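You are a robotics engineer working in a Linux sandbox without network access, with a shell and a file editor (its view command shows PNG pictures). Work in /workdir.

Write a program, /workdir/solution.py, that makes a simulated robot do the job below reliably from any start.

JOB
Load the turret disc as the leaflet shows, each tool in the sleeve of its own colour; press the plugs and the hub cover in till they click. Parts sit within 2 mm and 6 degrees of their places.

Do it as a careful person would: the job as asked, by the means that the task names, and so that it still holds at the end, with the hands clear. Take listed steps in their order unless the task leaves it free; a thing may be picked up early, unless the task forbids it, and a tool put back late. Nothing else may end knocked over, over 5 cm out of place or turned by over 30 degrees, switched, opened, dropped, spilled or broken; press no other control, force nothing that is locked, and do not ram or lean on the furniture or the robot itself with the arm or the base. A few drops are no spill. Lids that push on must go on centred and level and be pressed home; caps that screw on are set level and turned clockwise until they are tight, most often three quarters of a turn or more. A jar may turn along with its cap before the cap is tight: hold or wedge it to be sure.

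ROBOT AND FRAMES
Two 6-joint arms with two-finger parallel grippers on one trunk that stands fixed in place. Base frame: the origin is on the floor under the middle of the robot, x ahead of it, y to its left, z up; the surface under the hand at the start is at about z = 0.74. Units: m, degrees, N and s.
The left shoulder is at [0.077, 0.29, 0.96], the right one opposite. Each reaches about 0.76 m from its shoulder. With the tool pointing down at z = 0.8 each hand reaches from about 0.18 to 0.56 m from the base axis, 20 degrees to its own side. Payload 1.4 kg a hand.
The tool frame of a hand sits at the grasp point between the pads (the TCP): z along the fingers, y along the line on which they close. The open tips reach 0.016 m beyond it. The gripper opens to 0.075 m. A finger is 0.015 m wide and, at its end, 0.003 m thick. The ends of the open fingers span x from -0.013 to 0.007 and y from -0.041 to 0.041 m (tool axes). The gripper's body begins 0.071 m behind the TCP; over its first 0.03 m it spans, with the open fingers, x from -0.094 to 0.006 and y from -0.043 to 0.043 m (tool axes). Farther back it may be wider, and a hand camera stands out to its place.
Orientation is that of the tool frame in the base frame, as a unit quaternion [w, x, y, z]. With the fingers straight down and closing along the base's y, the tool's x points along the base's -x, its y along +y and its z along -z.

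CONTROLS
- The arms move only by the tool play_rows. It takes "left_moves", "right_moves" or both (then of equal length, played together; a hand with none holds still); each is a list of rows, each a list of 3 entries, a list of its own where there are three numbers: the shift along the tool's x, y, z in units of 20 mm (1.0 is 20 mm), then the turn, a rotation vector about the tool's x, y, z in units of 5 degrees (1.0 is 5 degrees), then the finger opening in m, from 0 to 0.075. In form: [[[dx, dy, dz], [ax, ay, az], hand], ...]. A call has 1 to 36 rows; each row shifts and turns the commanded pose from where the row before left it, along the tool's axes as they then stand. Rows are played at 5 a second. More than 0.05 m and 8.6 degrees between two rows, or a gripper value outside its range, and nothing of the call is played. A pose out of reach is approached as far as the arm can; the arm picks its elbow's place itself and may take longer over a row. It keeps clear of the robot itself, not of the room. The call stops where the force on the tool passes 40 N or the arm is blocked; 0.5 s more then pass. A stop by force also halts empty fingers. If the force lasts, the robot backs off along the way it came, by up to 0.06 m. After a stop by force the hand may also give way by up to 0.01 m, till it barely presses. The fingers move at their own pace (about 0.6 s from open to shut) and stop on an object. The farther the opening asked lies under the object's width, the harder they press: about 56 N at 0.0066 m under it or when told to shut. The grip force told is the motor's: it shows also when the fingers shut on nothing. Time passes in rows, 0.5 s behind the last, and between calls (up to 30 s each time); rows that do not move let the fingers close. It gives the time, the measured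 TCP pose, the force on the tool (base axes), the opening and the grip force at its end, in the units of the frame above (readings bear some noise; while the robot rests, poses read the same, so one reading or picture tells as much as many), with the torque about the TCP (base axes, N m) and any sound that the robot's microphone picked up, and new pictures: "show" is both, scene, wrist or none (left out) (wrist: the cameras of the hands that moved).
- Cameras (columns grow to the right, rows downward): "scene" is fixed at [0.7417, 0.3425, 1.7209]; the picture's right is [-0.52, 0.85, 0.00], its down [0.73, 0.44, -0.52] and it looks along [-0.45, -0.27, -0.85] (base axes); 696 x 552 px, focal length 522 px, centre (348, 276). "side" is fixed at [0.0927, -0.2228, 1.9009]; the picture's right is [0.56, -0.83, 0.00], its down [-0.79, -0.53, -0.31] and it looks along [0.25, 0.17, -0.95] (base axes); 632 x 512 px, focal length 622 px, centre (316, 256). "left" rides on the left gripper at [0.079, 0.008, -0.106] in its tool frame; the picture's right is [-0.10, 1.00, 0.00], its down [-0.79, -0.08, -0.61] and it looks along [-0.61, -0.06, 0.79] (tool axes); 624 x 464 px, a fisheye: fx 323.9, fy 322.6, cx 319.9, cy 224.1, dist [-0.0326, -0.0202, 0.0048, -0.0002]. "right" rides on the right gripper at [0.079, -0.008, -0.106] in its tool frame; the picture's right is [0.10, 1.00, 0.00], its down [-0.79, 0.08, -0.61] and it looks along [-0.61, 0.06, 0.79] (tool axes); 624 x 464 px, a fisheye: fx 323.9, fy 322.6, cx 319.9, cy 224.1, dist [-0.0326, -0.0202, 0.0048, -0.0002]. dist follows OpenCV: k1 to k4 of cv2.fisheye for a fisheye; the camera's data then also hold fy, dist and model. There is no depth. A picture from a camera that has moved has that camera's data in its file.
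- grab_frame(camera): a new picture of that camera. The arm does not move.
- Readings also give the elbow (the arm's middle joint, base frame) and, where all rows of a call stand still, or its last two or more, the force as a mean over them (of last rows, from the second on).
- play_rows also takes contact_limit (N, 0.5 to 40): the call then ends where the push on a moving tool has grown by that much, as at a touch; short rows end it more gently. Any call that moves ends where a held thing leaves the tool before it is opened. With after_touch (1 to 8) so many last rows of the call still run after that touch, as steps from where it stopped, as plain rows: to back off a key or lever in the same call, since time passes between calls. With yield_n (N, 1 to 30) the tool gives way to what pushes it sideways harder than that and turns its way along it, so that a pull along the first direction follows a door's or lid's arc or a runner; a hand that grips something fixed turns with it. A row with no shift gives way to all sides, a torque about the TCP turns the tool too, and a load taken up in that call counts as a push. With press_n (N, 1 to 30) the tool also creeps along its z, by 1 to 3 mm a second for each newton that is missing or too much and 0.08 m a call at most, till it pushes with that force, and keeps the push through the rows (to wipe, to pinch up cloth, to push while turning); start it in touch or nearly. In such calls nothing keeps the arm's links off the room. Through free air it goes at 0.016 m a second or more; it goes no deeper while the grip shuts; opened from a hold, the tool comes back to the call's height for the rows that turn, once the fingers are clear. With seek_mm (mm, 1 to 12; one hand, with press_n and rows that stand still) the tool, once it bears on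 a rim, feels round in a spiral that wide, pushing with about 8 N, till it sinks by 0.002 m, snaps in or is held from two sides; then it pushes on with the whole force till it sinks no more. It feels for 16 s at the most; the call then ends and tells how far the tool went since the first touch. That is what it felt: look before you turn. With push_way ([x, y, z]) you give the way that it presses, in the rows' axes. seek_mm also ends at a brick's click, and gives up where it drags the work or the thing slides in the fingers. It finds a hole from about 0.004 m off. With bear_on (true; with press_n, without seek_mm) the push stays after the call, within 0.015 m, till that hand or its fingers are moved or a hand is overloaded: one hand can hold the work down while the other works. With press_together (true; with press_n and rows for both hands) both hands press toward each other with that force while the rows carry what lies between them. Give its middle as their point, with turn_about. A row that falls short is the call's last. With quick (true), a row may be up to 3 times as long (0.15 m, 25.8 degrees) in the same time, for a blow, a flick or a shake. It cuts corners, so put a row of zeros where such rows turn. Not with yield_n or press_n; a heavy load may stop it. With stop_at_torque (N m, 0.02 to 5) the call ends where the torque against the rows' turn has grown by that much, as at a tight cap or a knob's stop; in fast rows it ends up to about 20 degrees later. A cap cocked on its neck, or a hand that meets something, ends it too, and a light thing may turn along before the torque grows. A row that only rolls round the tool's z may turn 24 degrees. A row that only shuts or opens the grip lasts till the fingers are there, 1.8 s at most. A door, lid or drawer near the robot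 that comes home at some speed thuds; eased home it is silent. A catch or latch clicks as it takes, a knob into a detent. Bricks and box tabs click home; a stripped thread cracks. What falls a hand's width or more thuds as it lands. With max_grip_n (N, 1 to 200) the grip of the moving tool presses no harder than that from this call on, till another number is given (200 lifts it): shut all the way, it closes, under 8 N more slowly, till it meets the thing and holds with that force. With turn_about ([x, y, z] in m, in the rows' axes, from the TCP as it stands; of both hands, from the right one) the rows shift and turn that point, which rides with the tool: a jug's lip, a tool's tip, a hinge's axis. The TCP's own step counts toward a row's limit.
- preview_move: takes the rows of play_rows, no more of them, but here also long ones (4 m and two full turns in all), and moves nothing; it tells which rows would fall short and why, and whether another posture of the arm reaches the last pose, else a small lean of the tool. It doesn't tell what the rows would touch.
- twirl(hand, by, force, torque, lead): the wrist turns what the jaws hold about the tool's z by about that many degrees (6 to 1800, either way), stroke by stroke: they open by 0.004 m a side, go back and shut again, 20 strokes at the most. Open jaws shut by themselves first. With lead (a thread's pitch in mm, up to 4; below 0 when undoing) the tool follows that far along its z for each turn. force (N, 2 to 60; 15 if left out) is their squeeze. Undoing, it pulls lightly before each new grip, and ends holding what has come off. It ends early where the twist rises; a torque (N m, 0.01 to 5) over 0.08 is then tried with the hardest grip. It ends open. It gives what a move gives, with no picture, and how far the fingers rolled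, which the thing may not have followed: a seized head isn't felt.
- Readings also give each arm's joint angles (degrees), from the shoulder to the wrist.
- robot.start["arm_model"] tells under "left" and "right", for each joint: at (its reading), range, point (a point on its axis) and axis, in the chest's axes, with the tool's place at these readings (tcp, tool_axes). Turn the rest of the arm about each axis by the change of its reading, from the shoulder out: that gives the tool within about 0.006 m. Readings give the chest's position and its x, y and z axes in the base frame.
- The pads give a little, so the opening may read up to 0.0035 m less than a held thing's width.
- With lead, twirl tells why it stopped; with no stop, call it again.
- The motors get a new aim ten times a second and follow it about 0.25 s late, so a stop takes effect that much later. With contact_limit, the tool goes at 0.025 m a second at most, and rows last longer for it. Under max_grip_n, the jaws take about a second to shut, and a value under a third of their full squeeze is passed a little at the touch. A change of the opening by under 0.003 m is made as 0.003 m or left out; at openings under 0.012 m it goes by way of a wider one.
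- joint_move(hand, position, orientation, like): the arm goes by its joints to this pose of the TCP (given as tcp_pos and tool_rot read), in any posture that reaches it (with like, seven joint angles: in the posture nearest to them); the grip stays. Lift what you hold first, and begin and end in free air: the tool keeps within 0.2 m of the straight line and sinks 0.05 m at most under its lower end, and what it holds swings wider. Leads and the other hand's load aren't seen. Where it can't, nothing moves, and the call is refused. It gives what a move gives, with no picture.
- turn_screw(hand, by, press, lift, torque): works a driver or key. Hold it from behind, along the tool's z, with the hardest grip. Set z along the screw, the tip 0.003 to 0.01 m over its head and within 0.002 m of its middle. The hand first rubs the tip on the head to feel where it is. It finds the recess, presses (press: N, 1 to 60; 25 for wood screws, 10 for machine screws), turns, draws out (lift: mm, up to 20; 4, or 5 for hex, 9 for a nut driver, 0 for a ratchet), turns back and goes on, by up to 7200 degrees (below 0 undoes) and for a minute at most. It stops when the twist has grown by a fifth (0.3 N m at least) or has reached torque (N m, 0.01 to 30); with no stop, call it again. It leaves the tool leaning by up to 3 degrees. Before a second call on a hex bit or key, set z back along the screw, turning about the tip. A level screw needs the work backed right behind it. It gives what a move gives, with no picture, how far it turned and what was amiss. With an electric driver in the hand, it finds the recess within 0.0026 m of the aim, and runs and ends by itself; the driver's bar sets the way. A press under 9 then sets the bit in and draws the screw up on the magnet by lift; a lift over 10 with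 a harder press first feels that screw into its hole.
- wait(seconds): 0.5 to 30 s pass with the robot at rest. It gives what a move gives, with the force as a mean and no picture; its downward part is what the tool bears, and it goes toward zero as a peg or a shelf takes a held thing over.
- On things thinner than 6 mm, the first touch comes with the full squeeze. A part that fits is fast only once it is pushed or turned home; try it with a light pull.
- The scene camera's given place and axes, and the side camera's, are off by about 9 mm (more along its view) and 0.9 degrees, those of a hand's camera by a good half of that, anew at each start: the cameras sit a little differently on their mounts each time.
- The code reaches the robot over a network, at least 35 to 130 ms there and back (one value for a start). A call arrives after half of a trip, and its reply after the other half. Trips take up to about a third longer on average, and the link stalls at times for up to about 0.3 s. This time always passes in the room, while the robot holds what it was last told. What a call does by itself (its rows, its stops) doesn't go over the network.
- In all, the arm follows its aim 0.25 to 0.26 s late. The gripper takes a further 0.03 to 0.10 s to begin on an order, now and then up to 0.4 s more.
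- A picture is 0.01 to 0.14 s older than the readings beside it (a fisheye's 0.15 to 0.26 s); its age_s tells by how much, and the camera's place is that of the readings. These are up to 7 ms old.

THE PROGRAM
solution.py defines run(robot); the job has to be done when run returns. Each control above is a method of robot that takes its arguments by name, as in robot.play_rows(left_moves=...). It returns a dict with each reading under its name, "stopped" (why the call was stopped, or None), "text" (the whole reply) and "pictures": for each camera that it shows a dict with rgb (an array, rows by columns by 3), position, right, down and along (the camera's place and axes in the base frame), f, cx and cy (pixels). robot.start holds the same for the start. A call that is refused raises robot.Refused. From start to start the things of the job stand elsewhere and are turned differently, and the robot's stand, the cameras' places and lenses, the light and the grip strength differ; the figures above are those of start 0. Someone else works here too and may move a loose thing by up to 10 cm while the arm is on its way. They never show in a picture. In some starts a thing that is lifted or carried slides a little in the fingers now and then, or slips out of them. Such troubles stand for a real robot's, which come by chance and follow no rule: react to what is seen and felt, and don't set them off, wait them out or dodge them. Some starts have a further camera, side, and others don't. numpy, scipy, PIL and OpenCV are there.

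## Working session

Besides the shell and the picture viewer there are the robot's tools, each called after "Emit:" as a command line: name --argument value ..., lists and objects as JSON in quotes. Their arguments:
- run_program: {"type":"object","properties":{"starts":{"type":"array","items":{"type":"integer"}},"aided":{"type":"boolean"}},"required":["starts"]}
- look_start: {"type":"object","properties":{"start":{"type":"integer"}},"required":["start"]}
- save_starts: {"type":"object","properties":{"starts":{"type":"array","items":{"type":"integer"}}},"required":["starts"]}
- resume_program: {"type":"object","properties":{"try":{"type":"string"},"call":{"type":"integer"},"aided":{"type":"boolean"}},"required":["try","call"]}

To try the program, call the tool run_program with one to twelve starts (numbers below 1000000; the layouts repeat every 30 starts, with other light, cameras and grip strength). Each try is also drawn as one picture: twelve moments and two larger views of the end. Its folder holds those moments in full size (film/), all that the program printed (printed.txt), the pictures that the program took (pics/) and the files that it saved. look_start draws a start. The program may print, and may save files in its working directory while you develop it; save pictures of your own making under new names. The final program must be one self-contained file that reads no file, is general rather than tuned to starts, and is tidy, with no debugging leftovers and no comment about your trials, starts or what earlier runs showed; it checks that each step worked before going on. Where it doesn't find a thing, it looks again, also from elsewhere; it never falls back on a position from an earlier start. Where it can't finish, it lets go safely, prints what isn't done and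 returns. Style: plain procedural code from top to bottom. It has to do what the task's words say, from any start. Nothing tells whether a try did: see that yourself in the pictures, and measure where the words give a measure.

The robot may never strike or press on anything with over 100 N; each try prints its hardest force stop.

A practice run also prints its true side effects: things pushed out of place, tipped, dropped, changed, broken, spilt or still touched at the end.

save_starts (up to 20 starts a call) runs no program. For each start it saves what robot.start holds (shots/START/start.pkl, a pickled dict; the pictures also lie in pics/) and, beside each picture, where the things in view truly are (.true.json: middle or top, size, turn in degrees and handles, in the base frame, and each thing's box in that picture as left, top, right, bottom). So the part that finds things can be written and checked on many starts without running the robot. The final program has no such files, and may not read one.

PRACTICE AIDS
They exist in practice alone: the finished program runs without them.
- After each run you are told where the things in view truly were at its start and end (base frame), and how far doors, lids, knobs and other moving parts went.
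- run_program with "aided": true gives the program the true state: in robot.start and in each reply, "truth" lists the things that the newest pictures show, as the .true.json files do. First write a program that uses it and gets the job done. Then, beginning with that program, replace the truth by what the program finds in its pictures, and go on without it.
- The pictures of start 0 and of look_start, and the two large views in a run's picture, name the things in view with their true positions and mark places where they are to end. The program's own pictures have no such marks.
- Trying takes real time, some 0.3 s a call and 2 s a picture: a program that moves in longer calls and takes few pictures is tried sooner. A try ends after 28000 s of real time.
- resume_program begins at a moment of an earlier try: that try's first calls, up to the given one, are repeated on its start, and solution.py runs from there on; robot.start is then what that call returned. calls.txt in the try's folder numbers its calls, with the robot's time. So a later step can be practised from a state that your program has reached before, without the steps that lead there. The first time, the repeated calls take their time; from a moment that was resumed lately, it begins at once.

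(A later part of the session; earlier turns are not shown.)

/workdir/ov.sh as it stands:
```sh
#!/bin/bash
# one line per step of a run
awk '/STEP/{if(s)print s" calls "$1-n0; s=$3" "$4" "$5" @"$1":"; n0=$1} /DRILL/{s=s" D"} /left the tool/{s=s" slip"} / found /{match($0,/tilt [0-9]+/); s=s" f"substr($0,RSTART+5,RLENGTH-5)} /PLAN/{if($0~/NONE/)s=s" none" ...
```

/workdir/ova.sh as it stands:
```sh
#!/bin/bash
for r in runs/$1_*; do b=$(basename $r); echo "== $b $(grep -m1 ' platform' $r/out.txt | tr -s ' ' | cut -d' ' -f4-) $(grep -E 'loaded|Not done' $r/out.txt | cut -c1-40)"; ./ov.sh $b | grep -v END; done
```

Emit:
run_program --starts '[166,167,168,169,170,171,172,173,174,175,176,177]'

```text
start 166: the program ran to its end; ended at 938 s after 504 calls; force stops 0; side effects: none; picture: runs/042_start166/film.png
truly, at the start (base frame, m): tool holder middle [0.258, 0.499, 0.775], turned -153.0 degrees; red reducing sleeve middle [0.461, -0.281, 0.758], turned 64.0 degrees; spotting drill middle [0.41, -0.281, 0.786], turned -92.0 degrees; tool holder middle [0.196, 0.249, 0.775], turned 147.0 degrees; blue reducing sleeve middle [0.304, -0.269, 0.758], turned 108.0 degrees; twist drill middle [0.416, -0.119, 0.798], turned -92.0 degrees; tool holder middle [0.212, 0.428, 0.775], turned -4.0 degrees; green reducing sleeve middle [0.387, -0.403, 0.758], turned -10.0 degrees; reamer middle [0.412, -0.227, 0.794], turned -92.0 degrees; tool holder middle [0.393, 0.563, 0.775], turned 44.0 degrees; white reducing sleeve middle [0.31, -0.17, 0.758], turned 145.0 degrees; countersink middle [0.197, 0.051, 0.782], turned 32.0 degrees; tool holder middle [0.546, 0.355, 0.775], turned 72.0 degrees; orange reducing sleeve middle [0.497, -0.06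, 0.758], turned -13.0 degrees; bar stop middle [0.546, -0.116, 0.778], turned -88.0 degrees; blanking plug middle [0.282, 0.281, 0.753], turned -3.0 degrees
truly, at the end (base frame, m): tool holder middle [0.44, 0.04, 0.799], turned -44.0 degrees; red reducing sleeve middle [0.295, 0.1, 0.826], turned 121.0 degrees; spotting drill middle [0.295, 0.1, 0.849], turned -30.0 degrees; tool holder middle [0.295, 0.1, 0.799], turned 180.0 degrees; blue reducing sleeve middle [0.32, 0.04, 0.826], turned 150.0 degrees; twist drill middle [0.32, 0.04, 0.86], turned -75.0 degrees; tool holder middle [0.32, 0.04, 0.799], turned -135.0 degrees; green reducing sleeve middle [0.44, 0.04, 0.826], turned 60.0 degrees; reamer middle [0.44, 0.04, 0.856], turned -60.0 degrees; tool holder middle [0.465, 0.1, 0.799], turned 0.0 degrees; white reducing sleeve middle [0.465, 0.1, 0.826], turned 140.0 degrees; countersink middle [0.465, 0.1, 0.848], turned 144.0 degrees; tool holder middle [0.38, 0.185, 0.799], turned 91.0 degrees; orange reducing sleeve middle [0.38, 0.185, 0.826], turned -1.0 degrees; bar stop middle [0.38, 0.185, 0.844], turned -46.0 degrees; blanking plug middle [0.44, 0.16, 0.802], turned -21.0 degrees

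start 167: the program ran to its end; ended at 1221 s after 636 calls; force stops 0; side effects: none; picture: runs/042_start167/film.png
truly, at the start (base frame, m): tool holder middle [0.272, -0.113, 0.775], turned -153.0 degrees; red reducing sleeve middle [0.25, -0.485, 0.758], turned -132.0 degrees; spotting drill middle [0.467, -0.623, 0.786], turned -93.0 degrees; tool holder middle [0.324, 0.076, 0.775], turned 79.0 degrees; blue reducing sleeve middle [0.312, -0.474, 0.758], turned 130.0 degrees; twist drill middle [0.476, -0.461, 0.798], turned -93.0 degrees; tool holder middle [0.4, 0.258, 0.775], turned 4.0 degrees; green reducing sleeve middle [0.549, -0.587, 0.758], turned 122.0 degrees; reamer middle [0.47, -0.569, 0.794], turned -93.0 degrees; tool holder middle [0.648, 0.143, 0.775], turned 137.0 degrees; white reducing sleeve middle [0.363, -0.584, 0.758], turned -94.0 degrees; countersink middle [0.454, -0.343, 0.782], turned -58.0 degrees; tool holder middle [0.284, 0.198, 0.775], turned 174.0 degrees; orange reducing sleeve middle [0.509, -0.669, 0.758], turned 166.0 degrees; bar stop middle [0.567, -0.397, 0.778], turned 107.0 degrees; blanking plug middle [0.609, -0.265, 0.753], turned -52.0 degrees
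truly, at the end (base frame, m): tool holder middle [0.49, -0.26, 0.799], turned -45.0 degrees; red reducing sleeve middle [0.345, -0.2, 0.826], turned -72.0 degrees; spotting drill middle [0.345, -0.2, 0.849], turned -45.0 degrees; tool holder middle [0.515, -0.2, 0.799], turned 0.0 degrees; blue reducing sleeve middle [0.37, -0.26, 0.826], turned 175.0 degrees; twist drill middle [0.369, -0.26, 0.86], turned -60.0 degrees; tool holder middle [0.345, -0.2, 0.799], turned -180.0 degrees; green reducing sleeve middle [0.49, -0.26, 0.826], turned 167.0 degrees; reamer middle [0.49, -0.26, 0.856], turned -45.0 degrees; tool holder middle [0.43, -0.115, 0.799], turned 90.0 degrees; white reducing sleeve middle [0.515, -0.2, 0.826], turned -63.0 degrees; countersink middle [0.515, -0.2, 0.848], turned 46.0 degrees; tool holder middle [0.37, -0.26, 0.799], turned -134.0 degrees; orange reducing sleeve middle [0.43, -0.115, 0.826], turned -135.0 degrees; bar stop middle [0.43, -0.115, 0.844], turned 151.0 degrees; blanking plug middle [0.49, -0.14, 0.802], turned -23.0 degrees

start 168: the program ran to its end; ended at 1157 s after 638 calls; force stops 0; side effects: none; picture: runs/042_start168/film.png
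truly, at the start (base frame, m): tool holder middle [0.643, 0.268, 0.775], turned -110.0 degrees; red reducing sleeve middle [0.327, -0.114, 0.758], turned 123.0 degrees; spotting drill middle [0.575, -0.468, 0.786], turned -88.0 degrees; tool holder middle [0.31, 0.212, 0.775], turned -35.0 degrees; blue reducing sleeve middle [0.308, -0.231, 0.758], turned -104.0 degrees; twist drill middle [0.569, -0.306, 0.798], turned -88.0 degrees; tool holder middle [0.312, 0.05, 0.775], turned -96.0 degrees; green reducing sleeve middle [0.573, -0.181, 0.758], turned 57.0 degrees; reamer middle [0.573, -0.414, 0.794], turned -88.0 degrees; tool holder middle [0.388, 0.222, 0.775], turned 172.0 degrees; white reducing sleeve middle [0.624, -0.45, 0.758], turned -133.0 degrees; countersink middle [0.335, -0.011, 0.782], turned 46.0 degrees; tool holder middle [0.474, 0.24, 0.781], turned -180.0 degrees; orange reducing sleeve middle [0.55, -0.549, 0.758], turned 28.0 degrees; bar stop middle [0.405, -0.411, 0.778], turned 59.0 degrees; blanking plug middle [0.372, 0.434, 0.753], turned -113.0 degrees
truly, at the end (base frame, m): tool holder middle [0.48, 0.035, 0.799], turned 88.0 degrees; red reducing sleeve middle [0.395, -0.05, 0.826], turned 150.0 degrees; spotting drill middle [0.395, -0.05, 0.849], turned -31.0 degrees; tool holder middle [0.395, -0.05, 0.799], turned -179.0 degrees; blue reducing sleeve middle [0.42, -0.11, 0.826], turned -91.0 degrees; twist drill middle [0.42, -0.11, 0.86], turned -60.0 degrees; tool holder middle [0.54, -0.11, 0.799], turned -45.0 degrees; green reducing sleeve middle [0.54, -0.11, 0.826], turned 101.0 degrees; reamer middle [0.54, -0.11, 0.856], turned -45.0 degrees; tool holder middle [0.565, -0.05, 0.799], turned 0.0 degrees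; white reducing sleeve middle [0.565, -0.05, 0.826], turned -93.0 degrees; countersink middle [0.564, -0.05, 0.848], turned 59.0 degrees; tool holder middle [0.42, -0.11, 0.799], turned -135.0 degrees; orange reducing sleeve middle [0.48, 0.035, 0.826], turned 102.0 degrees; bar stop middle [0.48, 0.035, 0.844], turned 117.0 degrees; blanking plug middle [0.42, 0.01, 0.802], turned -175.0 degrees

start 169: the program ran to its end; ended at 995 s after 564 calls; force stops 0; side effects: none; picture: runs/042_start169/film.png
truly, at the start (base frame, m): tool holder middle [0.673, 0.08, 0.775], turned -102.0 degrees; red reducing sleeve middle [0.555, -0.496, 0.758], turned -5.0 degrees; spotting drill middle [0.49, -0.608, 0.786], turned -90.0 degrees; tool holder middle [0.335, 0.224, 0.775], turned 1.0 degrees; blue reducing sleeve middle [0.368, -0.37, 0.758], turned -114.0 degrees; twist drill middle [0.49, -0.446, 0.798], turned -90.0 degrees; tool holder middle [0.322, -0.009, 0.775], turned 24.0 degrees; green reducing sleeve middle [0.261, -0.447, 0.758], turned -4.0 degrees; reamer middle [0.49, -0.554, 0.794], turned -90.0 degrees; tool holder middle [0.347, 0.096, 0.775], turned -162.0 degrees; white reducing sleeve middle [0.504, -0.694, 0.758], turned 59.0 degrees; countersink middle [0.489, -0.07, 0.782], turned -4.0 degrees; tool holder middle [0.254, 0.129, 0.775], turned -31.0 degrees; orange reducing sleeve middle [0.281, -0.33, 0.758], turned 11.0 degrees; bar stop middle [0.564, -0.219, 0.778], turned 6.0 degrees; blanking plug middle [0.25, -0.047, 0.753], turned 102.0 degrees
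truly, at the end (base frame, m): tool holder middle [0.345, -0.2, 0.799], turned 180.0 degrees; red reducing sleeve middle [0.345, -0.2, 0.826], turned 39.0 degrees; spotting drill middle [0.345, -0.2, 0.849], turned -45.0 degrees; tool holder middle [0.43, -0.115, 0.799], turned 90.0 degrees; blue reducing sleeve middle [0.37, -0.26, 0.826], turned -100.0 degrees; twist drill middle [0.37, -0.26, 0.86], turned -75.0 degrees; tool holder middle [0.515, -0.2, 0.799], turned -1.0 degrees; green reducing sleeve middle [0.49, -0.26, 0.826], turned 39.0 degrees; reamer middle [0.49, -0.26, 0.856], turned -60.0 degrees; tool holder middle [0.37, -0.26, 0.799], turned -135.0 degrees; white reducing sleeve middle [0.515, -0.2, 0.826], turned 99.0 degrees; countersink middle [0.515, -0.2, 0.848], turned -36.0 degrees; tool holder middle [0.49, -0.26, 0.799], turned -45.0 degrees; orange reducing sleeve middle [0.43, -0.115, 0.826], turned 55.0 degrees; bar stop middle [0.43, -0.115, 0.844], turned 35.0 degrees; blanking plug middle [0.49, -0.14, 0.802], turned 11.0 degrees

start 170: the program ran to its end; ended at 1133 s after 593 calls; force stops 0; side effects: none; picture: runs/042_start170/film.png
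truly, at the start (base frame, m): tool holder middle [0.353, 0.449, 0.775], turned 123.0 degrees; red reducing sleeve middle [0.559, -0.436, 0.758], turned 177.0 degrees; spotting drill middle [0.524, -0.313, 0.786], turned -87.0 degrees; tool holder middle [0.392, 0.258, 0.775], turned 153.0 degrees; blue reducing sleeve middle [0.414, -0.228, 0.758], turned 99.0 degrees; twist drill middle [0.516, -0.151, 0.798], turned -87.0 degrees; tool holder middle [0.664, 0.316, 0.775], turned 66.0 degrees; green reducing sleeve middle [0.592, -0.192, 0.758], turned -1.0 degrees; reamer middle [0.522, -0.259, 0.794], turned -87.0 degrees; tool holder middle [0.306, 0.369, 0.775], turned 171.0 degrees; white reducing sleeve middle [0.298, -0.224, 0.758], turned 163.0 degrees; countersink middle [0.363, -0.292, 0.782], turned -117.0 degrees; tool holder middle [0.642, 0.398, 0.775], turned -58.0 degrees; orange reducing sleeve middle [0.603, -0.34, 0.758], turned 15.0 degrees; bar stop middle [0.607, 0.178, 0.778], turned -50.0 degrees; blanking plug middle [0.317, 0.272, 0.753], turned 135.0 degrees
truly, at the end (base frame, m): tool holder middle [0.565, 0.05, 0.799], turned 0.0 degrees; red reducing sleeve middle [0.395, 0.05, 0.826], turned -123.0 degrees; spotting drill middle [0.395, 0.05, 0.849], turned -30.0 degrees; tool holder middle [0.42, -0.01, 0.799], turned -135.0 degrees; blue reducing sleeve middle [0.42, -0.01, 0.826], turned 113.0 degrees; twist drill middle [0.42, -0.01, 0.86], turned -75.0 degrees; tool holder middle [0.48, 0.135, 0.799], turned 90.0 degrees; green reducing sleeve middle [0.54, -0.01, 0.826], turned 30.0 degrees; reamer middle [0.539, -0.01, 0.856], turned -60.0 degrees; tool holder middle [0.54, -0.01, 0.799], turned -45.0 degrees; white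 reducing sleeve middle [0.565, 0.05, 0.826], turned -171.0 degrees; countersink middle [0.565, 0.05, 0.848], turned -54.0 degrees; tool holder middle [0.395, 0.05, 0.799], turned -180.0 degrees; orange reducing sleeve middle [0.48, 0.135, 0.826], turned 103.0 degrees; bar stop middle [0.48, 0.135, 0.844], turned -51.0 degrees; blanking plug middle [0.42, 0.11, 0.802], turned 45.0 degrees

start 171: the program ran to its end; ended at 1092 s after 580 calls; force stops 0; side effects: none; picture: runs/042_start171/film.png
truly, at the start (base frame, m): tool holder middle [0.624, 0.161, 0.775], turned 91.0 degrees; red reducing sleeve middle [0.375, -0.479, 0.758], turned -49.0 degrees; spotting drill middle [0.54, -0.458, 0.786], turned -90.0 degrees; tool holder middle [0.532, 0.438, 0.775], turned 30.0 degrees; blue reducing sleeve middle [0.334, -0.193, 0.758], turned -123.0 degrees; twist drill middle [0.54, -0.296, 0.798], turned -90.0 degrees; tool holder middle [0.686, 0.36, 0.775], turned -87.0 degrees; green reducing sleeve middle [0.612, -0.317, 0.758], turned -38.0 degrees; reamer middle [0.54, -0.404, 0.794], turned -90.0 degrees; tool holder middle [0.36, 0.052, 0.775], turned 82.0 degrees; white reducing sleeve middle [0.631, -0.413, 0.758], turned 169.0 degrees; countersink middle [0.406, -0.385, 0.782], turned -6.0 degrees; tool holder middle [0.455, 0.42, 0.775], turned -6.0 degrees; orange reducing sleeve middle [0.633, -0.248, 0.758], turned 151.0 degrees; bar stop middle [0.566, -0.161, 0.778], turned -127.0 degrees; blanking plug middle [0.304, 0.133, 0.753], turned -160.0 degrees
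truly, at the end (base frame, m): tool holder middle [0.48, 0.035, 0.799], turned 91.0 degrees; red reducing sleeve middle [0.395, -0.05, 0.826], turned 11.0 degrees; spotting drill middle [0.395, -0.05, 0.849], turned -46.0 degrees; tool holder middle [0.54, -0.11, 0.799], turned -45.0 degrees; blue reducing sleeve middle [0.42, -0.11, 0.826], turned -107.0 degrees; twist drill middle [0.42, -0.11, 0.86], turned -60.0 degrees; tool holder middle [0.395, -0.05, 0.799], turned 179.0 degrees; green reducing sleeve middle [0.54, -0.11, 0.826], turned -18.0 degrees; reamer middle [0.54, -0.11, 0.856], turned -60.0 degrees; tool holder middle [0.42, -0.11, 0.799], turned -134.0 degrees; white reducing sleeve middle [0.565, -0.05, 0.826], turned -159.0 degrees; countersink middle [0.565, -0.05, 0.848], turned 39.0 degrees; tool holder middle [0.565, -0.05, 0.799], turned 0.0 degrees; orange reducing sleeve middle [0.48, 0.035, 0.826], turned -168.0 degrees; bar stop middle [0.48, 0.035, 0.844], turned -171.0 degrees; blanking plug middle [0.48, -0.135, 0.802], turned 158.0 degrees

start 172: the program ran to its end; ended at 1078 s after 597 calls; force stops 0; side effects: none; picture: runs/042_start172/film.png
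truly, at the start (base frame, m): tool holder middle [0.293, 0.286, 0.775], turned 80.0 degrees; red reducing sleeve middle [0.445, -0.254, 0.758], turned -30.0 degrees; spotting drill middle [0.55, -0.345, 0.786], turned -89.0 degrees; tool holder middle [0.463, 0.557, 0.775], turned 23.0 degrees; blue reducing sleeve middle [0.574, -0.008, 0.758], turned 81.0 degrees; twist drill middle [0.547, -0.183, 0.798], turned -89.0 degrees; tool holder middle [0.359, 0.301, 0.775], turned 91.0 degrees; green reducing sleeve middle [0.437, -0.16, 0.758], turned 141.0 degrees; reamer middle [0.549, -0.291, 0.794], turned -89.0 degrees; tool holder middle [0.269, 0.387, 0.775], turned 173.0 degrees; white reducing sleeve middle [0.372, -0.281, 0.758], turned -167.0 degrees; countersink middle [0.237, 0.14, 0.782], turned 139.0 degrees; tool holder middle [0.609, 0.471, 0.775], turned 94.0 degrees; orange reducing sleeve middle [0.313, -0.306, 0.758], turned -104.0 degrees; bar stop middle [0.271, -0.035, 0.778], turned -110.0 degrees; blanking plug middle [0.318, 0.216, 0.753], turned -145.0 degrees
truly, at the end (base frame, m): tool holder middle [0.43, 0.185, 0.799], turned 90.0 degrees; red reducing sleeve middle [0.345, 0.1, 0.826], turned 30.0 degrees; spotting drill middle [0.345, 0.1, 0.849], turned -30.0 degrees; tool holder middle [0.515, 0.1, 0.799], turned 0.0 degrees; blue reducing sleeve middle [0.37, 0.04, 0.826], turned 96.0 degrees; twist drill middle [0.37, 0.04, 0.86], turned -60.0 degrees; tool holder middle [0.49, 0.04, 0.799], turned -44.0 degrees; green reducing sleeve middle [0.49, 0.04, 0.826], turned 169.0 degrees; reamer middle [0.49, 0.04, 0.856], turned -45.0 degrees; tool holder middle [0.37, 0.04, 0.799], turned -136.0 degrees; white reducing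 sleeve middle [0.515, 0.1, 0.826], turned -92.0 degrees; countersink middle [0.515, 0.1, 0.848], turned 152.0 degrees; tool holder middle [0.345, 0.1, 0.799], turned -180.0 degrees; orange reducing sleeve middle [0.43, 0.185, 0.826], turned -15.0 degrees; bar stop middle [0.43, 0.185, 0.844], turned -51.0 degrees; blanking plug middle [0.37, 0.16, 0.802], turned -130.0 degrees

start 173: the program ran to its end; ended at 944 s after 541 calls; force stops 0; side effects: none; picture: runs/042_start173/film.png
truly, at the start (base frame, m): tool holder middle [0.421, 0.484, 0.775], turned -172.0 degrees; red reducing sleeve middle [0.306, -0.15, 0.758], turned -161.0 degrees; spotting drill middle [0.49, -0.408, 0.786], turned -90.0 degrees; tool holder middle [0.33, 0.247, 0.775], turned 74.0 degrees; blue reducing sleeve middle [0.544, -0.456, 0.758], turned 68.0 degrees; twist drill middle [0.49, -0.246, 0.798], turned -90.0 degrees; tool holder middle [0.249, 0.237, 0.775], turned 135.0 degrees; green reducing sleeve middle [0.429, -0.14, 0.758], turned 109.0 degrees; reamer middle [0.49, -0.354, 0.794], turned -90.0 degrees; tool holder middle [0.563, 0.489, 0.775], turned -142.0 degrees; white reducing sleeve middle [0.298, -0.347, 0.758], turned 103.0 degrees; countersink middle [0.321, -0.421, 0.782], turned 130.0 degrees; tool holder middle [0.311, 0.38, 0.775], turned 93.0 degrees; orange reducing sleeve middle [0.538, -0.284, 0.758], turned -138.0 degrees; bar stop middle [0.535, -0.078, 0.778], turned -161.0 degrees; blanking plug middle [0.292, -0.065, 0.753], turned 77.0 degrees
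truly, at the end (base frame, m): tool holder middle [0.37, -0.06, 0.799], turned -135.0 degrees; red reducing sleeve middle [0.345, 0.0, 0.826], turned -147.0 degrees; spotting drill middle [0.345, 0.0, 0.849], turned -30.0 degrees; tool holder middle [0.49, -0.06, 0.799], turned -45.0 degrees; blue reducing sleeve middle [0.37, -0.06, 0.826], turned 112.0 degrees; twist drill middle [0.37, -0.06, 0.86], turned -60.0 degrees; tool holder middle [0.43, 0.085, 0.799], turned 90.0 degrees; green reducing sleeve middle [0.49, -0.06, 0.826], turned -42.0 degrees; reamer middle [0.49, -0.06, 0.856], turned -44.0 degrees; tool holder middle [0.345, 0.0, 0.799], turned -179.0 degrees; white reducing sleeve middle [0.515, 0.0, 0.826], turned 177.0 degrees; countersink middle [0.515, 0.0, 0.848], turned -171.0 degrees; tool holder middle [0.515, 0.0, 0.799], turned 0.0 degrees; orange reducing sleeve middle [0.43, 0.085, 0.826], turned -79.0 degrees; bar stop middle [0.43, 0.085, 0.844], turned -72.0 degrees; blanking plug middle [0.43, -0.085, 0.802], turned -13.0 degrees

start 174: the program ran to its end; ended at 1046 s after 568 calls; force stops 0; side effects: none; picture: runs/042_start174/film.png
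truly, at the start (base frame, m): tool holder middle [0.334, 0.367, 0.775], turned 96.0 degrees; red reducing sleeve middle [0.595, -0.252, 0.758], turned 106.0 degrees; spotting drill middle [0.545, -0.347, 0.786], turned -95.0 degrees; tool holder middle [0.405, 0.296, 0.775], turned 120.0 degrees; blue reducing sleeve middle [0.415, -0.287, 0.758], turned 41.0 degrees; twist drill middle [0.558, -0.186, 0.798], turned -95.0 degrees; tool holder middle [0.546, 0.316, 0.781], turned 180.0 degrees; green reducing sleeve middle [0.619, 0.152, 0.758], turned 120.0 degrees; reamer middle [0.55, -0.293, 0.794], turned -95.0 degrees; tool holder middle [0.331, 0.49, 0.775], turned -118.0 degrees; white reducing sleeve middle [0.4, -0.214, 0.758], turned 149.0 degrees; countersink middle [0.361, -0.127, 0.782], turned 143.0 degrees; tool holder middle [0.531, 0.593, 0.775], turned -167.0 degrees; orange reducing sleeve middle [0.339, -0.195, 0.758], turned 82.0 degrees; bar stop middle [0.642, -0.014, 0.778], turned -139.0 degrees; blanking plug middle [0.724, 0.413, 0.753], turned -16.0 degrees
truly, at the end (base frame, m): tool holder middle [0.565, 0.1, 0.799], turned 1.0 degrees; red reducing sleeve middle [0.395, 0.1, 0.826], turned 153.0 degrees; spotting drill middle [0.395, 0.1, 0.849], turned -45.0 degrees; tool holder middle [0.48, 0.185, 0.799], turned 90.0 degrees; blue reducing sleeve middle [0.42, 0.04, 0.826], turned 88.0 degrees; twist drill middle [0.42, 0.039, 0.86], turned -60.0 degrees; tool holder middle [0.54, 0.04, 0.799], turned -45.0 degrees; green reducing sleeve middle [0.54, 0.04, 0.826], turned 76.0 degrees; reamer middle [0.54, 0.04, 0.856], turned -59.0 degrees; tool holder middle [0.42, 0.04, 0.799], turned -135.0 degrees; white reducing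 sleeve middle [0.565, 0.1, 0.826], turned -165.0 degrees; countersink middle [0.565, 0.1, 0.848], turned 175.0 degrees; tool holder middle [0.395, 0.1, 0.799], turned -179.0 degrees; orange reducing sleeve middle [0.48, 0.185, 0.826], turned 130.0 degrees; bar stop middle [0.48, 0.185, 0.844], turned -94.0 degrees; blanking plug middle [0.42, 0.16, 0.802], turned -146.0 degrees

start 175: the program ran to its end; ended at 1008 s after 574 calls; force stops 0; side effects: none; picture: runs/042_start175/film.png
truly, at the start (base frame, m): tool holder middle [0.571, 0.152, 0.775], turned -15.0 degrees; red reducing sleeve middle [0.451, -0.53, 0.758], turned 42.0 degrees; spotting drill middle [0.497, -0.465, 0.786], turned -90.0 degrees; tool holder middle [0.623, 0.249, 0.775], turned 40.0 degrees; blue reducing sleeve middle [0.541, -0.168, 0.758], turned 53.0 degrees; twist drill middle [0.496, -0.303, 0.798], turned -90.0 degrees; tool holder middle [0.332, 0.215, 0.775], turned -58.0 degrees; green reducing sleeve middle [0.558, -0.434, 0.758], turned -179.0 degrees; reamer middle [0.497, -0.411, 0.794], turned -90.0 degrees; tool holder middle [0.311, 0.37, 0.775], turned -68.0 degrees; white reducing sleeve middle [0.351, -0.468, 0.758], turned -123.0 degrees; countersink middle [0.281, -0.377, 0.782], turned 38.0 degrees; tool holder middle [0.423, 0.422, 0.775], turned 52.0 degrees; orange reducing sleeve middle [0.259, -0.271, 0.758], turned 78.0 degrees; bar stop middle [0.35, -0.294, 0.778], turned -106.0 degrees; blanking plug middle [0.281, -0.006, 0.753], turned -174.0 degrees
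truly, at the end (base frame, m): tool holder middle [0.43, 0.035, 0.799], turned 90.0 degrees; red reducing sleeve middle [0.345, -0.05, 0.826], turned 116.0 degrees; spotting drill middle [0.345, -0.05, 0.849], turned -30.0 degrees; tool holder middle [0.345, -0.05, 0.799], turned -180.0 degrees; blue reducing sleeve middle [0.37, -0.11, 0.826], turned 97.0 degrees; twist drill middle [0.37, -0.11, 0.86], turned -60.0 degrees; tool holder middle [0.515, -0.05, 0.799], turned 0.0 degrees; green reducing sleeve middle [0.49, -0.11, 0.826], turned -136.0 degrees; reamer middle [0.49, -0.11, 0.856], turned -45.0 degrees; tool holder middle [0.37, -0.11, 0.799], turned -135.0 degrees; white reducing sleeve middle [0.515, -0.05, 0.826], turned -71.0 degrees; countersink middle [0.515, -0.05, 0.848], turned 81.0 degrees; tool holder middle [0.49, -0.11, 0.799], turned -43.0 degrees; orange reducing sleeve middle [0.43, 0.035, 0.826], turned 61.0 degrees; bar stop middle [0.43, 0.035, 0.844], turned -63.0 degrees; blanking plug middle [0.43, -0.135, 0.802], turned 81.0 degrees

start 176: the program ran to its end; ended at 1021 s after 567 calls; force stops 0; side effects: none; picture: runs/042_start176/film.png
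truly, at the start (base frame, m): tool holder middle [0.413, 0.528, 0.775], turned 11.0 degrees; red reducing sleeve middle [0.619, -0.185, 0.758], turned -1.0 degrees; spotting drill middle [0.54, -0.358, 0.786], turned -90.0 degrees; tool holder middle [0.354, 0.199, 0.775], turned 13.0 degrees; blue reducing sleeve middle [0.451, -0.442, 0.758], turned 14.0 degrees; twist drill middle [0.54, -0.196, 0.798], turned -90.0 degrees; tool holder middle [0.546, 0.266, 0.781], turned -180.0 degrees; green reducing sleeve middle [0.517, -0.095, 0.758], turned 166.0 degrees; reamer middle [0.54, -0.304, 0.794], turned -90.0 degrees; tool holder middle [0.736, 0.445, 0.775], turned -142.0 degrees; white reducing sleeve middle [0.606, -0.41, 0.758], turned -39.0 degrees; countersink middle [0.311, -0.005, 0.782], turned 60.0 degrees; tool holder middle [0.325, 0.352, 0.775], turned 72.0 degrees; orange reducing sleeve middle [0.53, -0.412, 0.758], turned 132.0 degrees; bar stop middle [0.643, -0.25, 0.778], turned -132.0 degrees; blanking plug middle [0.641, 0.307, 0.753], turned 142.0 degrees
truly, at the end (base frame, m): tool holder middle [0.565, 0.05, 0.799], turned -1.0 degrees; red reducing sleeve middle [0.395, 0.05, 0.826], turned 30.0 degrees; spotting drill middle [0.395, 0.05, 0.849], turned -45.0 degrees; tool holder middle [0.54, -0.01, 0.799], turned -45.0 degrees; blue reducing sleeve middle [0.419, -0.01, 0.826], turned 76.0 degrees; twist drill middle [0.419, -0.01, 0.86], turned -60.0 degrees; tool holder middle [0.42, -0.01, 0.799], turned -135.0 degrees; green reducing sleeve middle [0.539, -0.01, 0.826], turned 102.0 degrees; reamer middle [0.539, -0.01, 0.856], turned -59.0 degrees; tool holder middle [0.395, 0.05, 0.799], turned -180.0 degrees; white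 reducing sleeve middle [0.565, 0.05, 0.826], turned 6.0 degrees; countersink middle [0.565, 0.05, 0.848], turned 75.0 degrees; tool holder middle [0.48, 0.135, 0.799], turned 90.0 degrees; orange reducing sleeve middle [0.48, 0.135, 0.826], turned -79.0 degrees; bar stop middle [0.48, 0.135, 0.844], turned -83.0 degrees; blanking plug middle [0.48, -0.035, 0.802], turned 98.0 degrees

start 177: the program ran to its end; ended at 1130 s after 590 calls; force stops 0; side effects: none; picture: runs/042_start177/film.png
truly, at the start (base frame, m): tool holder middle [0.301, 0.433, 0.775], turned 119.0 degrees; red reducing sleeve middle [0.257, -0.24, 0.758], turned 46.0 degrees; spotting drill middle [0.467, -0.358, 0.786], turned -90.0 degrees; tool holder middle [0.533, 0.505, 0.775], turned -2.0 degrees; blue reducing sleeve middle [0.509, -0.385, 0.758], turned 50.0 degrees; twist drill middle [0.466, -0.196, 0.798], turned -90.0 degrees; tool holder middle [0.346, 0.233, 0.775], turned 128.0 degrees; green reducing sleeve middle [0.329, 0.156, 0.758], turned 59.0 degrees; reamer middle [0.467, -0.304, 0.794], turned -90.0 degrees; tool holder middle [0.64, 0.347, 0.775], turned 121.0 degrees; white reducing sleeve middle [0.254, -0.084, 0.758], turned 98.0 degrees; countersink middle [0.303, -0.307, 0.782], turned -24.0 degrees; tool holder middle [0.424, 0.34, 0.781], turned -180.0 degrees; orange reducing sleeve middle [0.585, -0.074, 0.758], turned 37.0 degrees; bar stop middle [0.32, -0.183, 0.778], turned -169.0 degrees; blanking plug middle [0.251, 0.134, 0.753], turned -118.0 degrees
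truly, at the end (base frame, m): tool holder middle [0.345, 0.05, 0.799], turned 180.0 degrees; red reducing sleeve middle [0.345, 0.05, 0.826], turned 76.0 degrees; spotting drill middle [0.345, 0.05, 0.849], turned -29.0 degrees; tool holder middle [0.515, 0.05, 0.799], turned -1.0 degrees; blue reducing sleeve middle [0.37, -0.009, 0.826], turned 126.0 degrees; twist drill middle [0.37, -0.009, 0.86], turned -60.0 degrees; tool holder middle [0.49, -0.01, 0.799], turned -45.0 degrees; green reducing sleeve middle [0.49, -0.01, 0.826], turned 76.0 degrees; reamer middle [0.49, -0.01, 0.856], turned -58.0 degrees; tool holder middle [0.43, 0.135, 0.799], turned 90.0 degrees; white reducing sleeve middle [0.515, 0.05, 0.826], turned 163.0 degrees; countersink middle [0.515, 0.05, 0.848], turned 51.0 degrees; tool holder middle [0.37, -0.01, 0.799], turned -135.0 degrees; orange reducing sleeve middle [0.43, 0.135, 0.826], turned 68.0 degrees; bar stop middle [0.429, 0.135, 0.844], turned -140.0 degrees; blanking plug middle [0.43, -0.035, 0.802], turned -144.0 degrees
```

```bash
cd /workdir && ./ova.sh 042 | cut -c1-200
```

```text
== 042_start166 (-1.3 -3.4) 0.66 The turret disc is loaded.
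8 holder 0 @233: S slip f0 P calls 43
== 042_start167 (-6.7 1.7) 0.44 The turret disc is loaded.
5 holder 3 @171: P slip f0 P calls 44
6 holder 1 @215: S slip f180 c f180 S P calls 73
8 holder 0 @316: S f90 c f90 S P calls 76
== 042_start168 (2.2 1.5) 0.46 The turret disc is loaded.
2 plug 2 @82: S f90 c f90 S P calls 66
8 holder 0 @318: S S P calls 66
== 042_start169 (0.3 3.6) 0.44 The turret disc is loaded.
9 white sleeve @307: P P calls 46
== 042_start170 (0.9 -3.0) 0.43 The turret disc is loaded.
2 plug 2 @69: P f0 P calls 40
5 holder 3 @164: S P slip f0 P calls 63
== 042_start171 (-5.8 2.7) 0.44 The turret disc is loaded.
3 plug 7 @104: none shove f0 S P calls 66
== 042_start172 (-4.6 0.1) 0.48 The turret disc is loaded.
3 plug 7 @96: P f0 c f0 P calls 42
11 blue sleeve @351: P P calls 38
15 orange tool @482: P P calls 45
== 042_start173 (-2.1 -5.6) 0.43 The turret disc is loaded.
== 042_start174 (-9.4 -2.0) 0.49 The turret disc is loaded.
3 plug 7 @100: S P f0 P calls 54
9 white sleeve @284: P P calls 31
10 green sleeve @315: P P calls 38
== 042_start175 (9.3 -1.3) 0.47 The turret disc is loaded.
== 042_start176 (0.4 -2.3) 0.45 The turret disc is loaded.
== 042_start177 (-5.6 1.3) 0.34 The turret disc is loaded.
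5 holder 3 @138: S P f90 c f90 S P calls 78
8 holder 0 @271: S S S P calls 89
```

```bash
cd /workdir && cat ov.sh lg.sh && cat src/k_handle.py
```

```text
#!/bin/bash
# one line per step of a run
awk '/STEP/{if(s)print s" calls "$1-n0; s=$3" "$4" "$5" @"$1":"; n0=$1} /DRILL/{s=s" D"} /left the tool/{s=s" slip"} / found /{match($0,/tilt [0-9]+/); s=s" f"substr($0,RSTART+5,RLENGTH-5)} /PLAN/{if($0~/NONE/)s=s" none"; else if($0~/STAGED/)s=s" S"; else s=s" P"} /SHOVE/{if($0!~/NONE/)s=s" shove"} /closely/{s=s" c"} /GONE/{s=s" GONE"} /WRONG END/{s=s" end"} /stopped in row.*force/{s=s" STOP"} /EARLY/{s=s" early"} /missing \[.+\]/{s=s" ?"} /FAILED/{s=s" FAILED"} /REFUSED/{s=s" REF"} /Traceback/{s=s" CRASH"} /Stopped/{s=s" STOPPED"} /END/{print s" calls "$1-n0; print}' runs/$1/out.txt | cut -c1-${2:-190} | grep -v ': P calls' | grep -v ': S P calls'
#!/bin/bash
awk -v a=$2 -v b=$3 '$1+0>=a&&$1+0<=b' /workdir/runs/$1/out.txt | grep -vE "${4:-travel|observe}" | tr -s ' ' | cut -c1-${5:-130}


# ---------------------------------------------------------------- taking and setting down

def refuse(plan):
    """Rules a plan's grasp out for as long as the part stays where it is."""
    plan["part"].setdefault("refused", np.zeros((2, len(LEANS), len(FACINGS))))[plan["choice"]] = np.inf


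def opening_for(part, gap):
    return min(WIDEST, hold_of(part)["width"] + 2 * gap)


def over(part, grasp, spare=0.008):
    """A grasp's tool pose, raised till the fingertips pass over the part."""
    tool = part["pose"] @ grasp
    return raised(tool, heights(part["pose"], part["shape"]["corners"]).max() - heights(tool, FINGERTIP).min() + spare)


def is_still_there(job, plan, reply):
    """Tells from a picture taken on the way whether a plan's part and its neighbours are in place; else searches for them."""
    arm, part = plan["arm"], plan["part"]
    if reply["short"]:
        arm["barred"].append(part["pose"] @ plan["grasp"])
        return False
    view = observe(job, arm, reply)
    if confirm(job, part, [view]):
        gone = moved_away(job, view)
    else:
        gone = [part]
        arm["barred"].append(part["pose"] @ plan["grasp"])
    if gone:
        lose(job, gone[0])
    return not gone


def come_over(job, plan, opening):
    """Brings the hand over a plan's part, looking from high and from low; tells whether all is as planned."""
    arm, part = plan["arm"], plan["part"]
    if not is_still_there(job, plan, travel(job, arm, over(part, plan["grasp"]), True, opening)):
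        return False
    arm["opening"] = opening
    return is_still_there(job, plan, glide(job, arm, over(part, plan["grasp"]), True))


def come_down(job, plan):
    """Lowers the hand to a plan's pose at its part; tells whether it got there."""
    arm, tool = plan["arm"], plan["part"]["pose"] @ plan["grasp"]
    steer(job, arm, over(plan["part"], plan["grasp"]), within=0.0015)
    short = glide(job, arm, raised(tool, 0.001), pace=0.3)["short"]
    note("  down", mm(miss(arm, tool, PAD)))  #dev
    return not short and np.linalg.norm(steer(job, arm, tool, within=0.0012)) < 0.005


def shove(job, plan):
    """Pushes a part a little way along, and finds it again."""
    arm, part = plan["arm"], plan["part"]
    if come_over(job, plan, 0.0):
        start = part["pose"] @ plan["grasp"]
        arm["barred"].append(start)
        for length in (SHOVE, SHOVE - 0.006) if come_down(job, plan) else ():
            glide(job, arm, pose(length * plan["way"]) @ start, pace=0.12)
            note("  shoved", mm(tool_now(arm)[:3, 3] - start[:3, 3]))  #dev
        lose(job, part)


def has_wrong_end(job, plan):
    """A fallen plug looks alike either way up, but its stem is thinner than its knob."""
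    has_stem, wants_stem = plan["arm"]["width"] < 0.0195, abs(LEANS[plan["choice"][1]]) > np.pi / 2
    return plan["part"]["kind"] == "plug" and "plug" in job["dropped"] and has_stem != wants_stem


def pick(job, plan):
    """Takes the planned part and lifts it free; tells whether that worked."""
    arm, part, grasp, opening = plan["arm"], plan["part"], plan["grasp"], opening_for(plan["part"], plan["gap"])
    if not come_over(job, plan, opening):
        return False
    if come_down(job, plan):
        set_opening(job, arm, 0)
    tool = part["pose"] @ grasp  #dev
    note("  shut", mm(miss(arm, tool, PAD)), "width %.1f" % (arm["width"] * 1000))  #dev
    if abs(arm["width"] + 0.001 - hold_of(part)["width"]) > 0.005:
        set_opening(job, arm, opening)
        refuse(plan)
        return False
    if has_wrong_end(job, plan):
        set_opening(job, arm, opening)
        note("  WRONG END")  #dev
        part["pose"] = upside_down(part)
        return False
    grip = squared(inverse(tool_now(arm)) @ part["pose"], inverse(grasp))
    arm.update(held=part, held_width=arm["width"], release=opening_for(part, GAPS[1]), source=part["pose"], taken=grip, grip=grip)
    arm["first"] = grip  #dev
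    part.pop("refused", None)
    step_clear(job, arm)
    glide(job, arm, raised(tool_now(arm), lift_of(part)), pace=0.3)
    return True


def held_pose(arm):
    return tool_now(arm) @ arm["grip"]


def holding(arm, place):
    """The tool pose that holds the part at this pose."""
    return place @ inverse(arm["grip"])


def let_go(job, arm, place):
    """Opens the hand with the part at this pose and draws back; returns a view of the part."""
    part = arm["held"]
    arm["trail"] = np.zeros(6)
    glide(job, arm, holding(arm, place))
    arm["held"], part["pose"] = None, place
    set_opening(job, arm, arm["release"])
    return observe(job, arm, glide(job, arm, over(part, inverse(arm["grip"]), 0.018), True, 0.3))


def bring(job, arm, place):
    """Carries the held part to a pose, checking on the way how it sits in the fingers."""
    check_grip(job, arm, observe(job, arm, travel(job, arm, holding(arm, place), True)))
    glide(job, arm, holding(arm, raised(place, 0.005)))
    arm["trail"] = arm["command"] - arm["joints"]
    check_grip(job, arm, observe(job, arm, glide(job, arm, holding(arm, place), True)))


def set_down(job, arm, place):
    """Puts the held part on a free spot of the table."""
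    part = arm["held"]
    bring(job, arm, raised(place, 0.005))
    steer(job, arm, holding(arm, raised(place, 0.005)), arm["grip"][:3, 3], 0.0015)
    glide(job, arm, holding(arm, raised(place, -0.004)), pace=0.15)
    if not confirm(job, part, [let_go(job, arm, pose(above(arm, place) * [1, 1, 0]) @ place)]):
        lose(job, part)


def put_aside(job, arm):
    """Stands the held part on the free spot that is easiest to reach with the present grip, or else puts it back."""
    maps = relief(others(job, arm["held"]))
    places = np.concatenate([spot @ spin(2, FACINGS) for spot in free_spots(job, maps, 14)])
    q = readings_for(arm, holding(arm, places))
    level = clearance(maps, hand_points(arm, q, holding(arm, places), arm["width"] + 2 * GAPS[0]))
    ease = np.minimum(joint_room(arm, q) / (5 * DEG), level) - np.nan_to_num(np.abs(q[:, 4:]).sum(1)) / 4
    set_down(job, arm, places[ease.argmax()] if ease.max() > 2.5 else arm["source"])


# ---------------------------------------------------------------- putting in

HOVER = 0.004
# The offsets from a bore's middle at which a part is dipped, one after another.
PROBES = np.r_[np.zeros((2, 3)), 0.001 * ring(4), np.zeros((1, 3)), 0.0018 * ring(5, 0.6)]


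def above(arm, goal):
    """Where the held part's foot is from its goal."""
    return (held_pose(arm) - goal)[:3, 3]


def has_sunk(arm, goal, by):
    """Whether the held part's foot is so deep in its bore."""
    return above(arm, goal)[2] < hold_of(arm["held"])["depth"] - by and np.linalg.norm(above(arm, goal)[:2]) < 0.009


def find_bore(job, arm, goal):
    """Dips the held part at its bore till its foot is in; tells whether it is."""
    depth, bias = hold_of(arm["held"])["depth"], np.zeros(3)
    for probe in PROBES:
        rim = pose(bias + probe + depth * UP) @ goal
        if np.linalg.norm(steer(job, arm, holding(arm, raised(rim, HOVER)), arm["grip"][:3, 3]) * [1, 1, 0.5]) > 0.005:
            note("  BLOCKED", mm(above(arm, rim)))  #dev
            return False
        before = above(arm, rim)  #dev
        glide(job, arm, holding(arm, raised(rim, -0.01)), pace=0.15)
        note("  dip", mm(before), mm(above(arm, goal) - depth * UP))  #dev
        if has_sunk(arm, goal, 0.0035):
            return True
        touch = pose(held_pose(arm)[:3, 3], goal[:3, :3])
        push(job, arm, [touch], 10)
        note("  push", mm(above(arm, goal) - depth * UP))  #dev
        if has_sunk(arm, goal, 0.0045):
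            return True
        check_grip(job, arm, observe(job, arm, push(job, arm, [touch], 4, True)))
        note("  seen", mm(above(arm, goal) - depth * UP))  #dev
        if has_sunk(arm, goal, 0.003):
            return True
        bias = np.clip(bias - 0.5 * (above(arm, goal) - probe) * [1, 1, 0], -0.002, 0.002)
        glide(job, arm, holding(arm, raised(rim, HOVER + 0.003)))
    return False


def rocking(arm, goal, height, size):
    """Poses at a height over its goal that rock and twist the held part about the middle of what is in the bore."""
    middle = pose([0, 0, (hold_of(arm["held"])["depth"] - height) / 2])
    turns = np.r_[ring(8) * 1.5 + ring(8)[:, 1:2] * 3 * UP, np.zeros((1, 3))] * size * DEG
    return raised(goal, height) @ middle @ from_six(np.c_[0 * turns, turns]) @ inverse(middle)


def slide_home(job, arm, goal):
    """Lowers a part that is in its bore; where it sticks, it is rocked under a light push."""
    glide(job, arm, holding(arm, raised(goal, -0.005)), pace=0.25)
    for size in (1, 1.7, 2.5):
        note("  slide", mm(above(arm, goal)))  #dev
        if above(arm, goal)[2] < 0.002:
            break
        push(job, arm, rocking(arm, goal, above(arm, goal)[2] - 0.002, size), 3 + 3 * size)
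        glide(job, arm, holding(arm, raised(goal, -0.005)), pace=0.25)
    return has_sunk(arm, goal, 0.012)


def press_home(job, arm, goal):
    """Presses the held part harder and harder till it clicks, and rocks it in between in case it is wedged."""
    for force, size in ((14, 0), (22, 0), (30, 0), (26, 1.7), (32, 2.5), (38, 0), (46, 0)):
        if not job["clicked"]:
            push(job, arm, rocking(arm, goal, 0, size), force)
            note("  press", force, mm(above(arm, goal)), job["clicked"])  #dev
    return job["clicked"]


def is_seated(job, part, view, goal):
    """Measures a part that was let go in its bore."""
    trials = []
    for place in (goal, part["pose"]):
        trial = dict(part, pose=place)
        for reach, spread in ((16, 0.006), (4, 0.002)):
            twist = 3 * DEG if part["kind"] == "holder" else 1e-4
            result = fit([trial], [view], others(job, part), [0.0005, 0.0005, spread, 0.5 * DEG, 0.5 * DEG, twist], reach)
        trials.append((result["share"], trial["pose"]))
    share, part["pose"] = max(trials, key=lambda trial: trial[0])
    off, colours = to_six(inverse(goal) @ part["pose"]), agreement(part, [view], others(job, part))[0]
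    note("  seated?", mm(off[:3]), deg(off[3:]), "%.2f" % share, "%.2f" % colours)  #dev
    return share > 0.35 and colours > -0.25 and np.abs(off[:3]).max() < 0.003 and np.abs(off[3:]).max() < 5 * DEG


def put_in(job, arm, goal):
    """Puts the held part in its seat and lets go of it; tells whether it is home. A part that will not go in is put aside."""
    part, depth = arm["held"], hold_of(arm["held"])["depth"]
    for _ in range(2):
        bring(job, arm, raised(goal, depth + HOVER))
        job["clicked"] = False
        if find_bore(job, arm, goal) and (press_home if part["kind"] in PUSH_FITS else slide_home)(job, arm, goal):
            view = let_go(job, arm, raised(goal, 0 if job["clicked"] else max(0, above(arm, goal)[2])))
            return is_seated(job, part, view, goal)
        arm["trail"] = np.zeros(6)
        glide(job, arm, raised(tool_now(arm), 0.015 + max(0, depth - above(arm, goal)[2])), pace=0.3)
    put_aside(job, arm)
    lose(job, part)
    return False
```

```bash
cd /workdir && cat src/l_job.py
```

```text
# ---------------------------------------------------------------- the job

# The leaflet's steps, with the stations counted from 0; within each step the far stations come first.
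STEPS = ([("cover", None)] + [("plug", station) for station in (5, 2, 7)] + [("holder", station) for station in (4, 3, 1, 6, 0)]
         + [(LABELS[station] + " sleeve", station) for station in (4, 3, 1, 6, 0)]
         + [(LABELS[station] + " tool", station) for station in (4, 6, 3, 0, 1)])


def choose_plan(job, parts, seat=None):
    """The best plan that the robot allows for taking one of these parts to a seat, or else just aside; None if there is none."""
    for _ in range(40):
        plans = [plan_aside(job, part) if seat is None else plan_carry(job, part, seat) for part in parts]
        plan = min(plans, key=lambda plan: plan["cost"], default=None)
        if not plan or np.isinf(plan["cost"]):
            return None
        opening = opening_for(plan["part"], plan["gap"])
        if all(is_allowed(job, plan["arm"], place @ plan["grasp"], opening) for place in (plan["part"]["pose"], plan["goal"])):
            return plan
        note("  not allowed", describe(plan))  #dev
        refuse(plan)


def choose_shove(job, name):
    """The best shove that the robot allows for any loose part of this name, or None."""
    for plan in [plan for part in loose(job, name) for plan in plan_shoves(job, part)]:
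        start = plan["part"]["pose"] @ plan["grasp"]
        if all(is_allowed(job, plan["arm"], pose(length * plan["way"]) @ start, 0.0) for length in (0, SHOVE)):
            return plan


def recover(job, arm):
    """Opens a hand whose part has slipped out or has caught on something, and searches for the part."""
    part = arm["held"]
    part["pose"], arm["held"] = held_pose(arm), None
    job["dropped"].append(part["name"])
    set_opening(job, arm, arm["release"])
    lose(job, part)


def empty_hand(job, arm):
    try:
        if arm["held"]:
            put_aside(job, arm)
    except Dropped:
        recover(job, arm)


def carry_out(job, plan):
    """Follows a plan; tells whether its part is home afterwards."""
    arm = plan["arm"]
    try:
        if not pick(job, plan):
            return False
        if not plan["staged"]:
            return put_in(job, arm, plan["goal"])
        set_down(job, arm, plan["goal"])
    except Dropped:
        recover(job, arm)
    except job["robot"].Refused:
        note("REFUSED")  #dev
        refuse(plan)
        empty_hand(job, arm)
    return False


def fetch_early(job):
    """Stands aside the parts behind the disc that could not be reached when their turn comes."""
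    for _ in range(3):
        near = [part for part in loose(job) if distance(part["pose"], job["disc"]["pose"]) < 0.23]
        plan = choose_plan(job, [part for part in near if gets_shut_in(job, part)])
        if not plan:
            break
        note("EARLY", plan["part"]["name"], describe(plan))  #dev
        carry_out(job, plan)


def next_plan(job, name, seat):
    """A plan for a part of this name or, where that is hard, for one that stands in its way; None if there is neither."""
    plan = choose_plan(job, loose(job, name), seat)
    if plan and plan["cost"] < 16:
        return plan
    hindrances = [thing for part in loose(job, name) for thing in in_the_way(job, part, seat, plan["cost"] if plan else np.inf)]
    note("  in the way", [thing["name"] for thing in hindrances], describe(plan) if plan else "")  #dev
    return choose_plan(job, hindrances) or plan


def do_step(job, name, station):
    """Brings a part of this name home at a station; tells whether it is."""
    job["step"], seat, searches = (name, station), seat_of(job, name, station), 0
    fetch_early(job)
    for _ in range(20):
        plan = next_plan(job, name, seat)
        note("PLAN", plan["part"]["name"] if plan else name, station, describe(plan) if plan else "NONE")  #dev
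        if plan:
            if carry_out(job, plan):
                plan["part"].update(done=True, pose=plan["goal"])
                return True
            continue
        plan = choose_shove(job, name)
        note("SHOVE", describe_shove(plan) if plan else "NONE")  #dev
        if plan:
            shove(job, plan)
        elif searches < 2:
            searches, doubtful = searches + 1, loose(job, name)
            for part in doubtful:
                forget(job, part)
            search(job, (doubtful[0]["pose"] if doubtful else seat)[:3, 3])
        else:
            break
    return False


def survey(robot):
    """Looks round till the disc is found, then finds the parts. Returns what is known, or None if there is no disc."""
    arms = [start_arm(robot.start, hand) for hand in HANDS]
    job = dict(robot=robot, arms=arms, parts=[], doubted=[], dropped=[], step=None, clicked=False)
    job["views"] = first_look(job)
    if not learn_room(job, job["views"]):
        job["views"] += look_round(job, SECOND_ROUND)
        if not learn_room(job, job["views"]):
            return None
    find_parts(job, job["views"], *table_bounds(job))
    note("missing", missing_parts(job))  #dev
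    return job


def clear_away(job):
    """Empties and parks both hands."""
    for clear, arm in product((empty_hand, park), job["arms"]):
        try:
            clear(job, arm)
        except Exception as error:
            print(f"The {arm['hand']} hand could not be cleared away: {error!r}")


def try_step(job, name, station):
    """Tells whether a step worked; if it breaks off, the hands are cleared."""
    try:
        return do_step(job, name, station)
    except Exception as error:
        import traceback; note("Stopped", traceback.format_exc())  #dev
        print(f"The step with the {name} broke off: {error!r}")
        clear_away(job)
        return False


def run(robot):
    """Takes the leaflet's steps in order. A part that fails gets a second turn, and no step begins before the last is whole."""
    job, steps = survey(robot), list(STEPS)
    if not job:
        print("Nothing is done: the turret disc was not found.")
        return
    for kind in SEAT_HEIGHTS:
        for step in [step for step in steps if step[0].endswith(kind)] * 2:
            if step in steps and try_step(job, *step):
                steps.remove(step)
        if any(name.endswith(kind) for name, _ in steps):
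            break
    clear_away(job)
    print("Not done: " + ", ".join(name for name, _ in steps) if steps else "The turret disc is loaded.")
```

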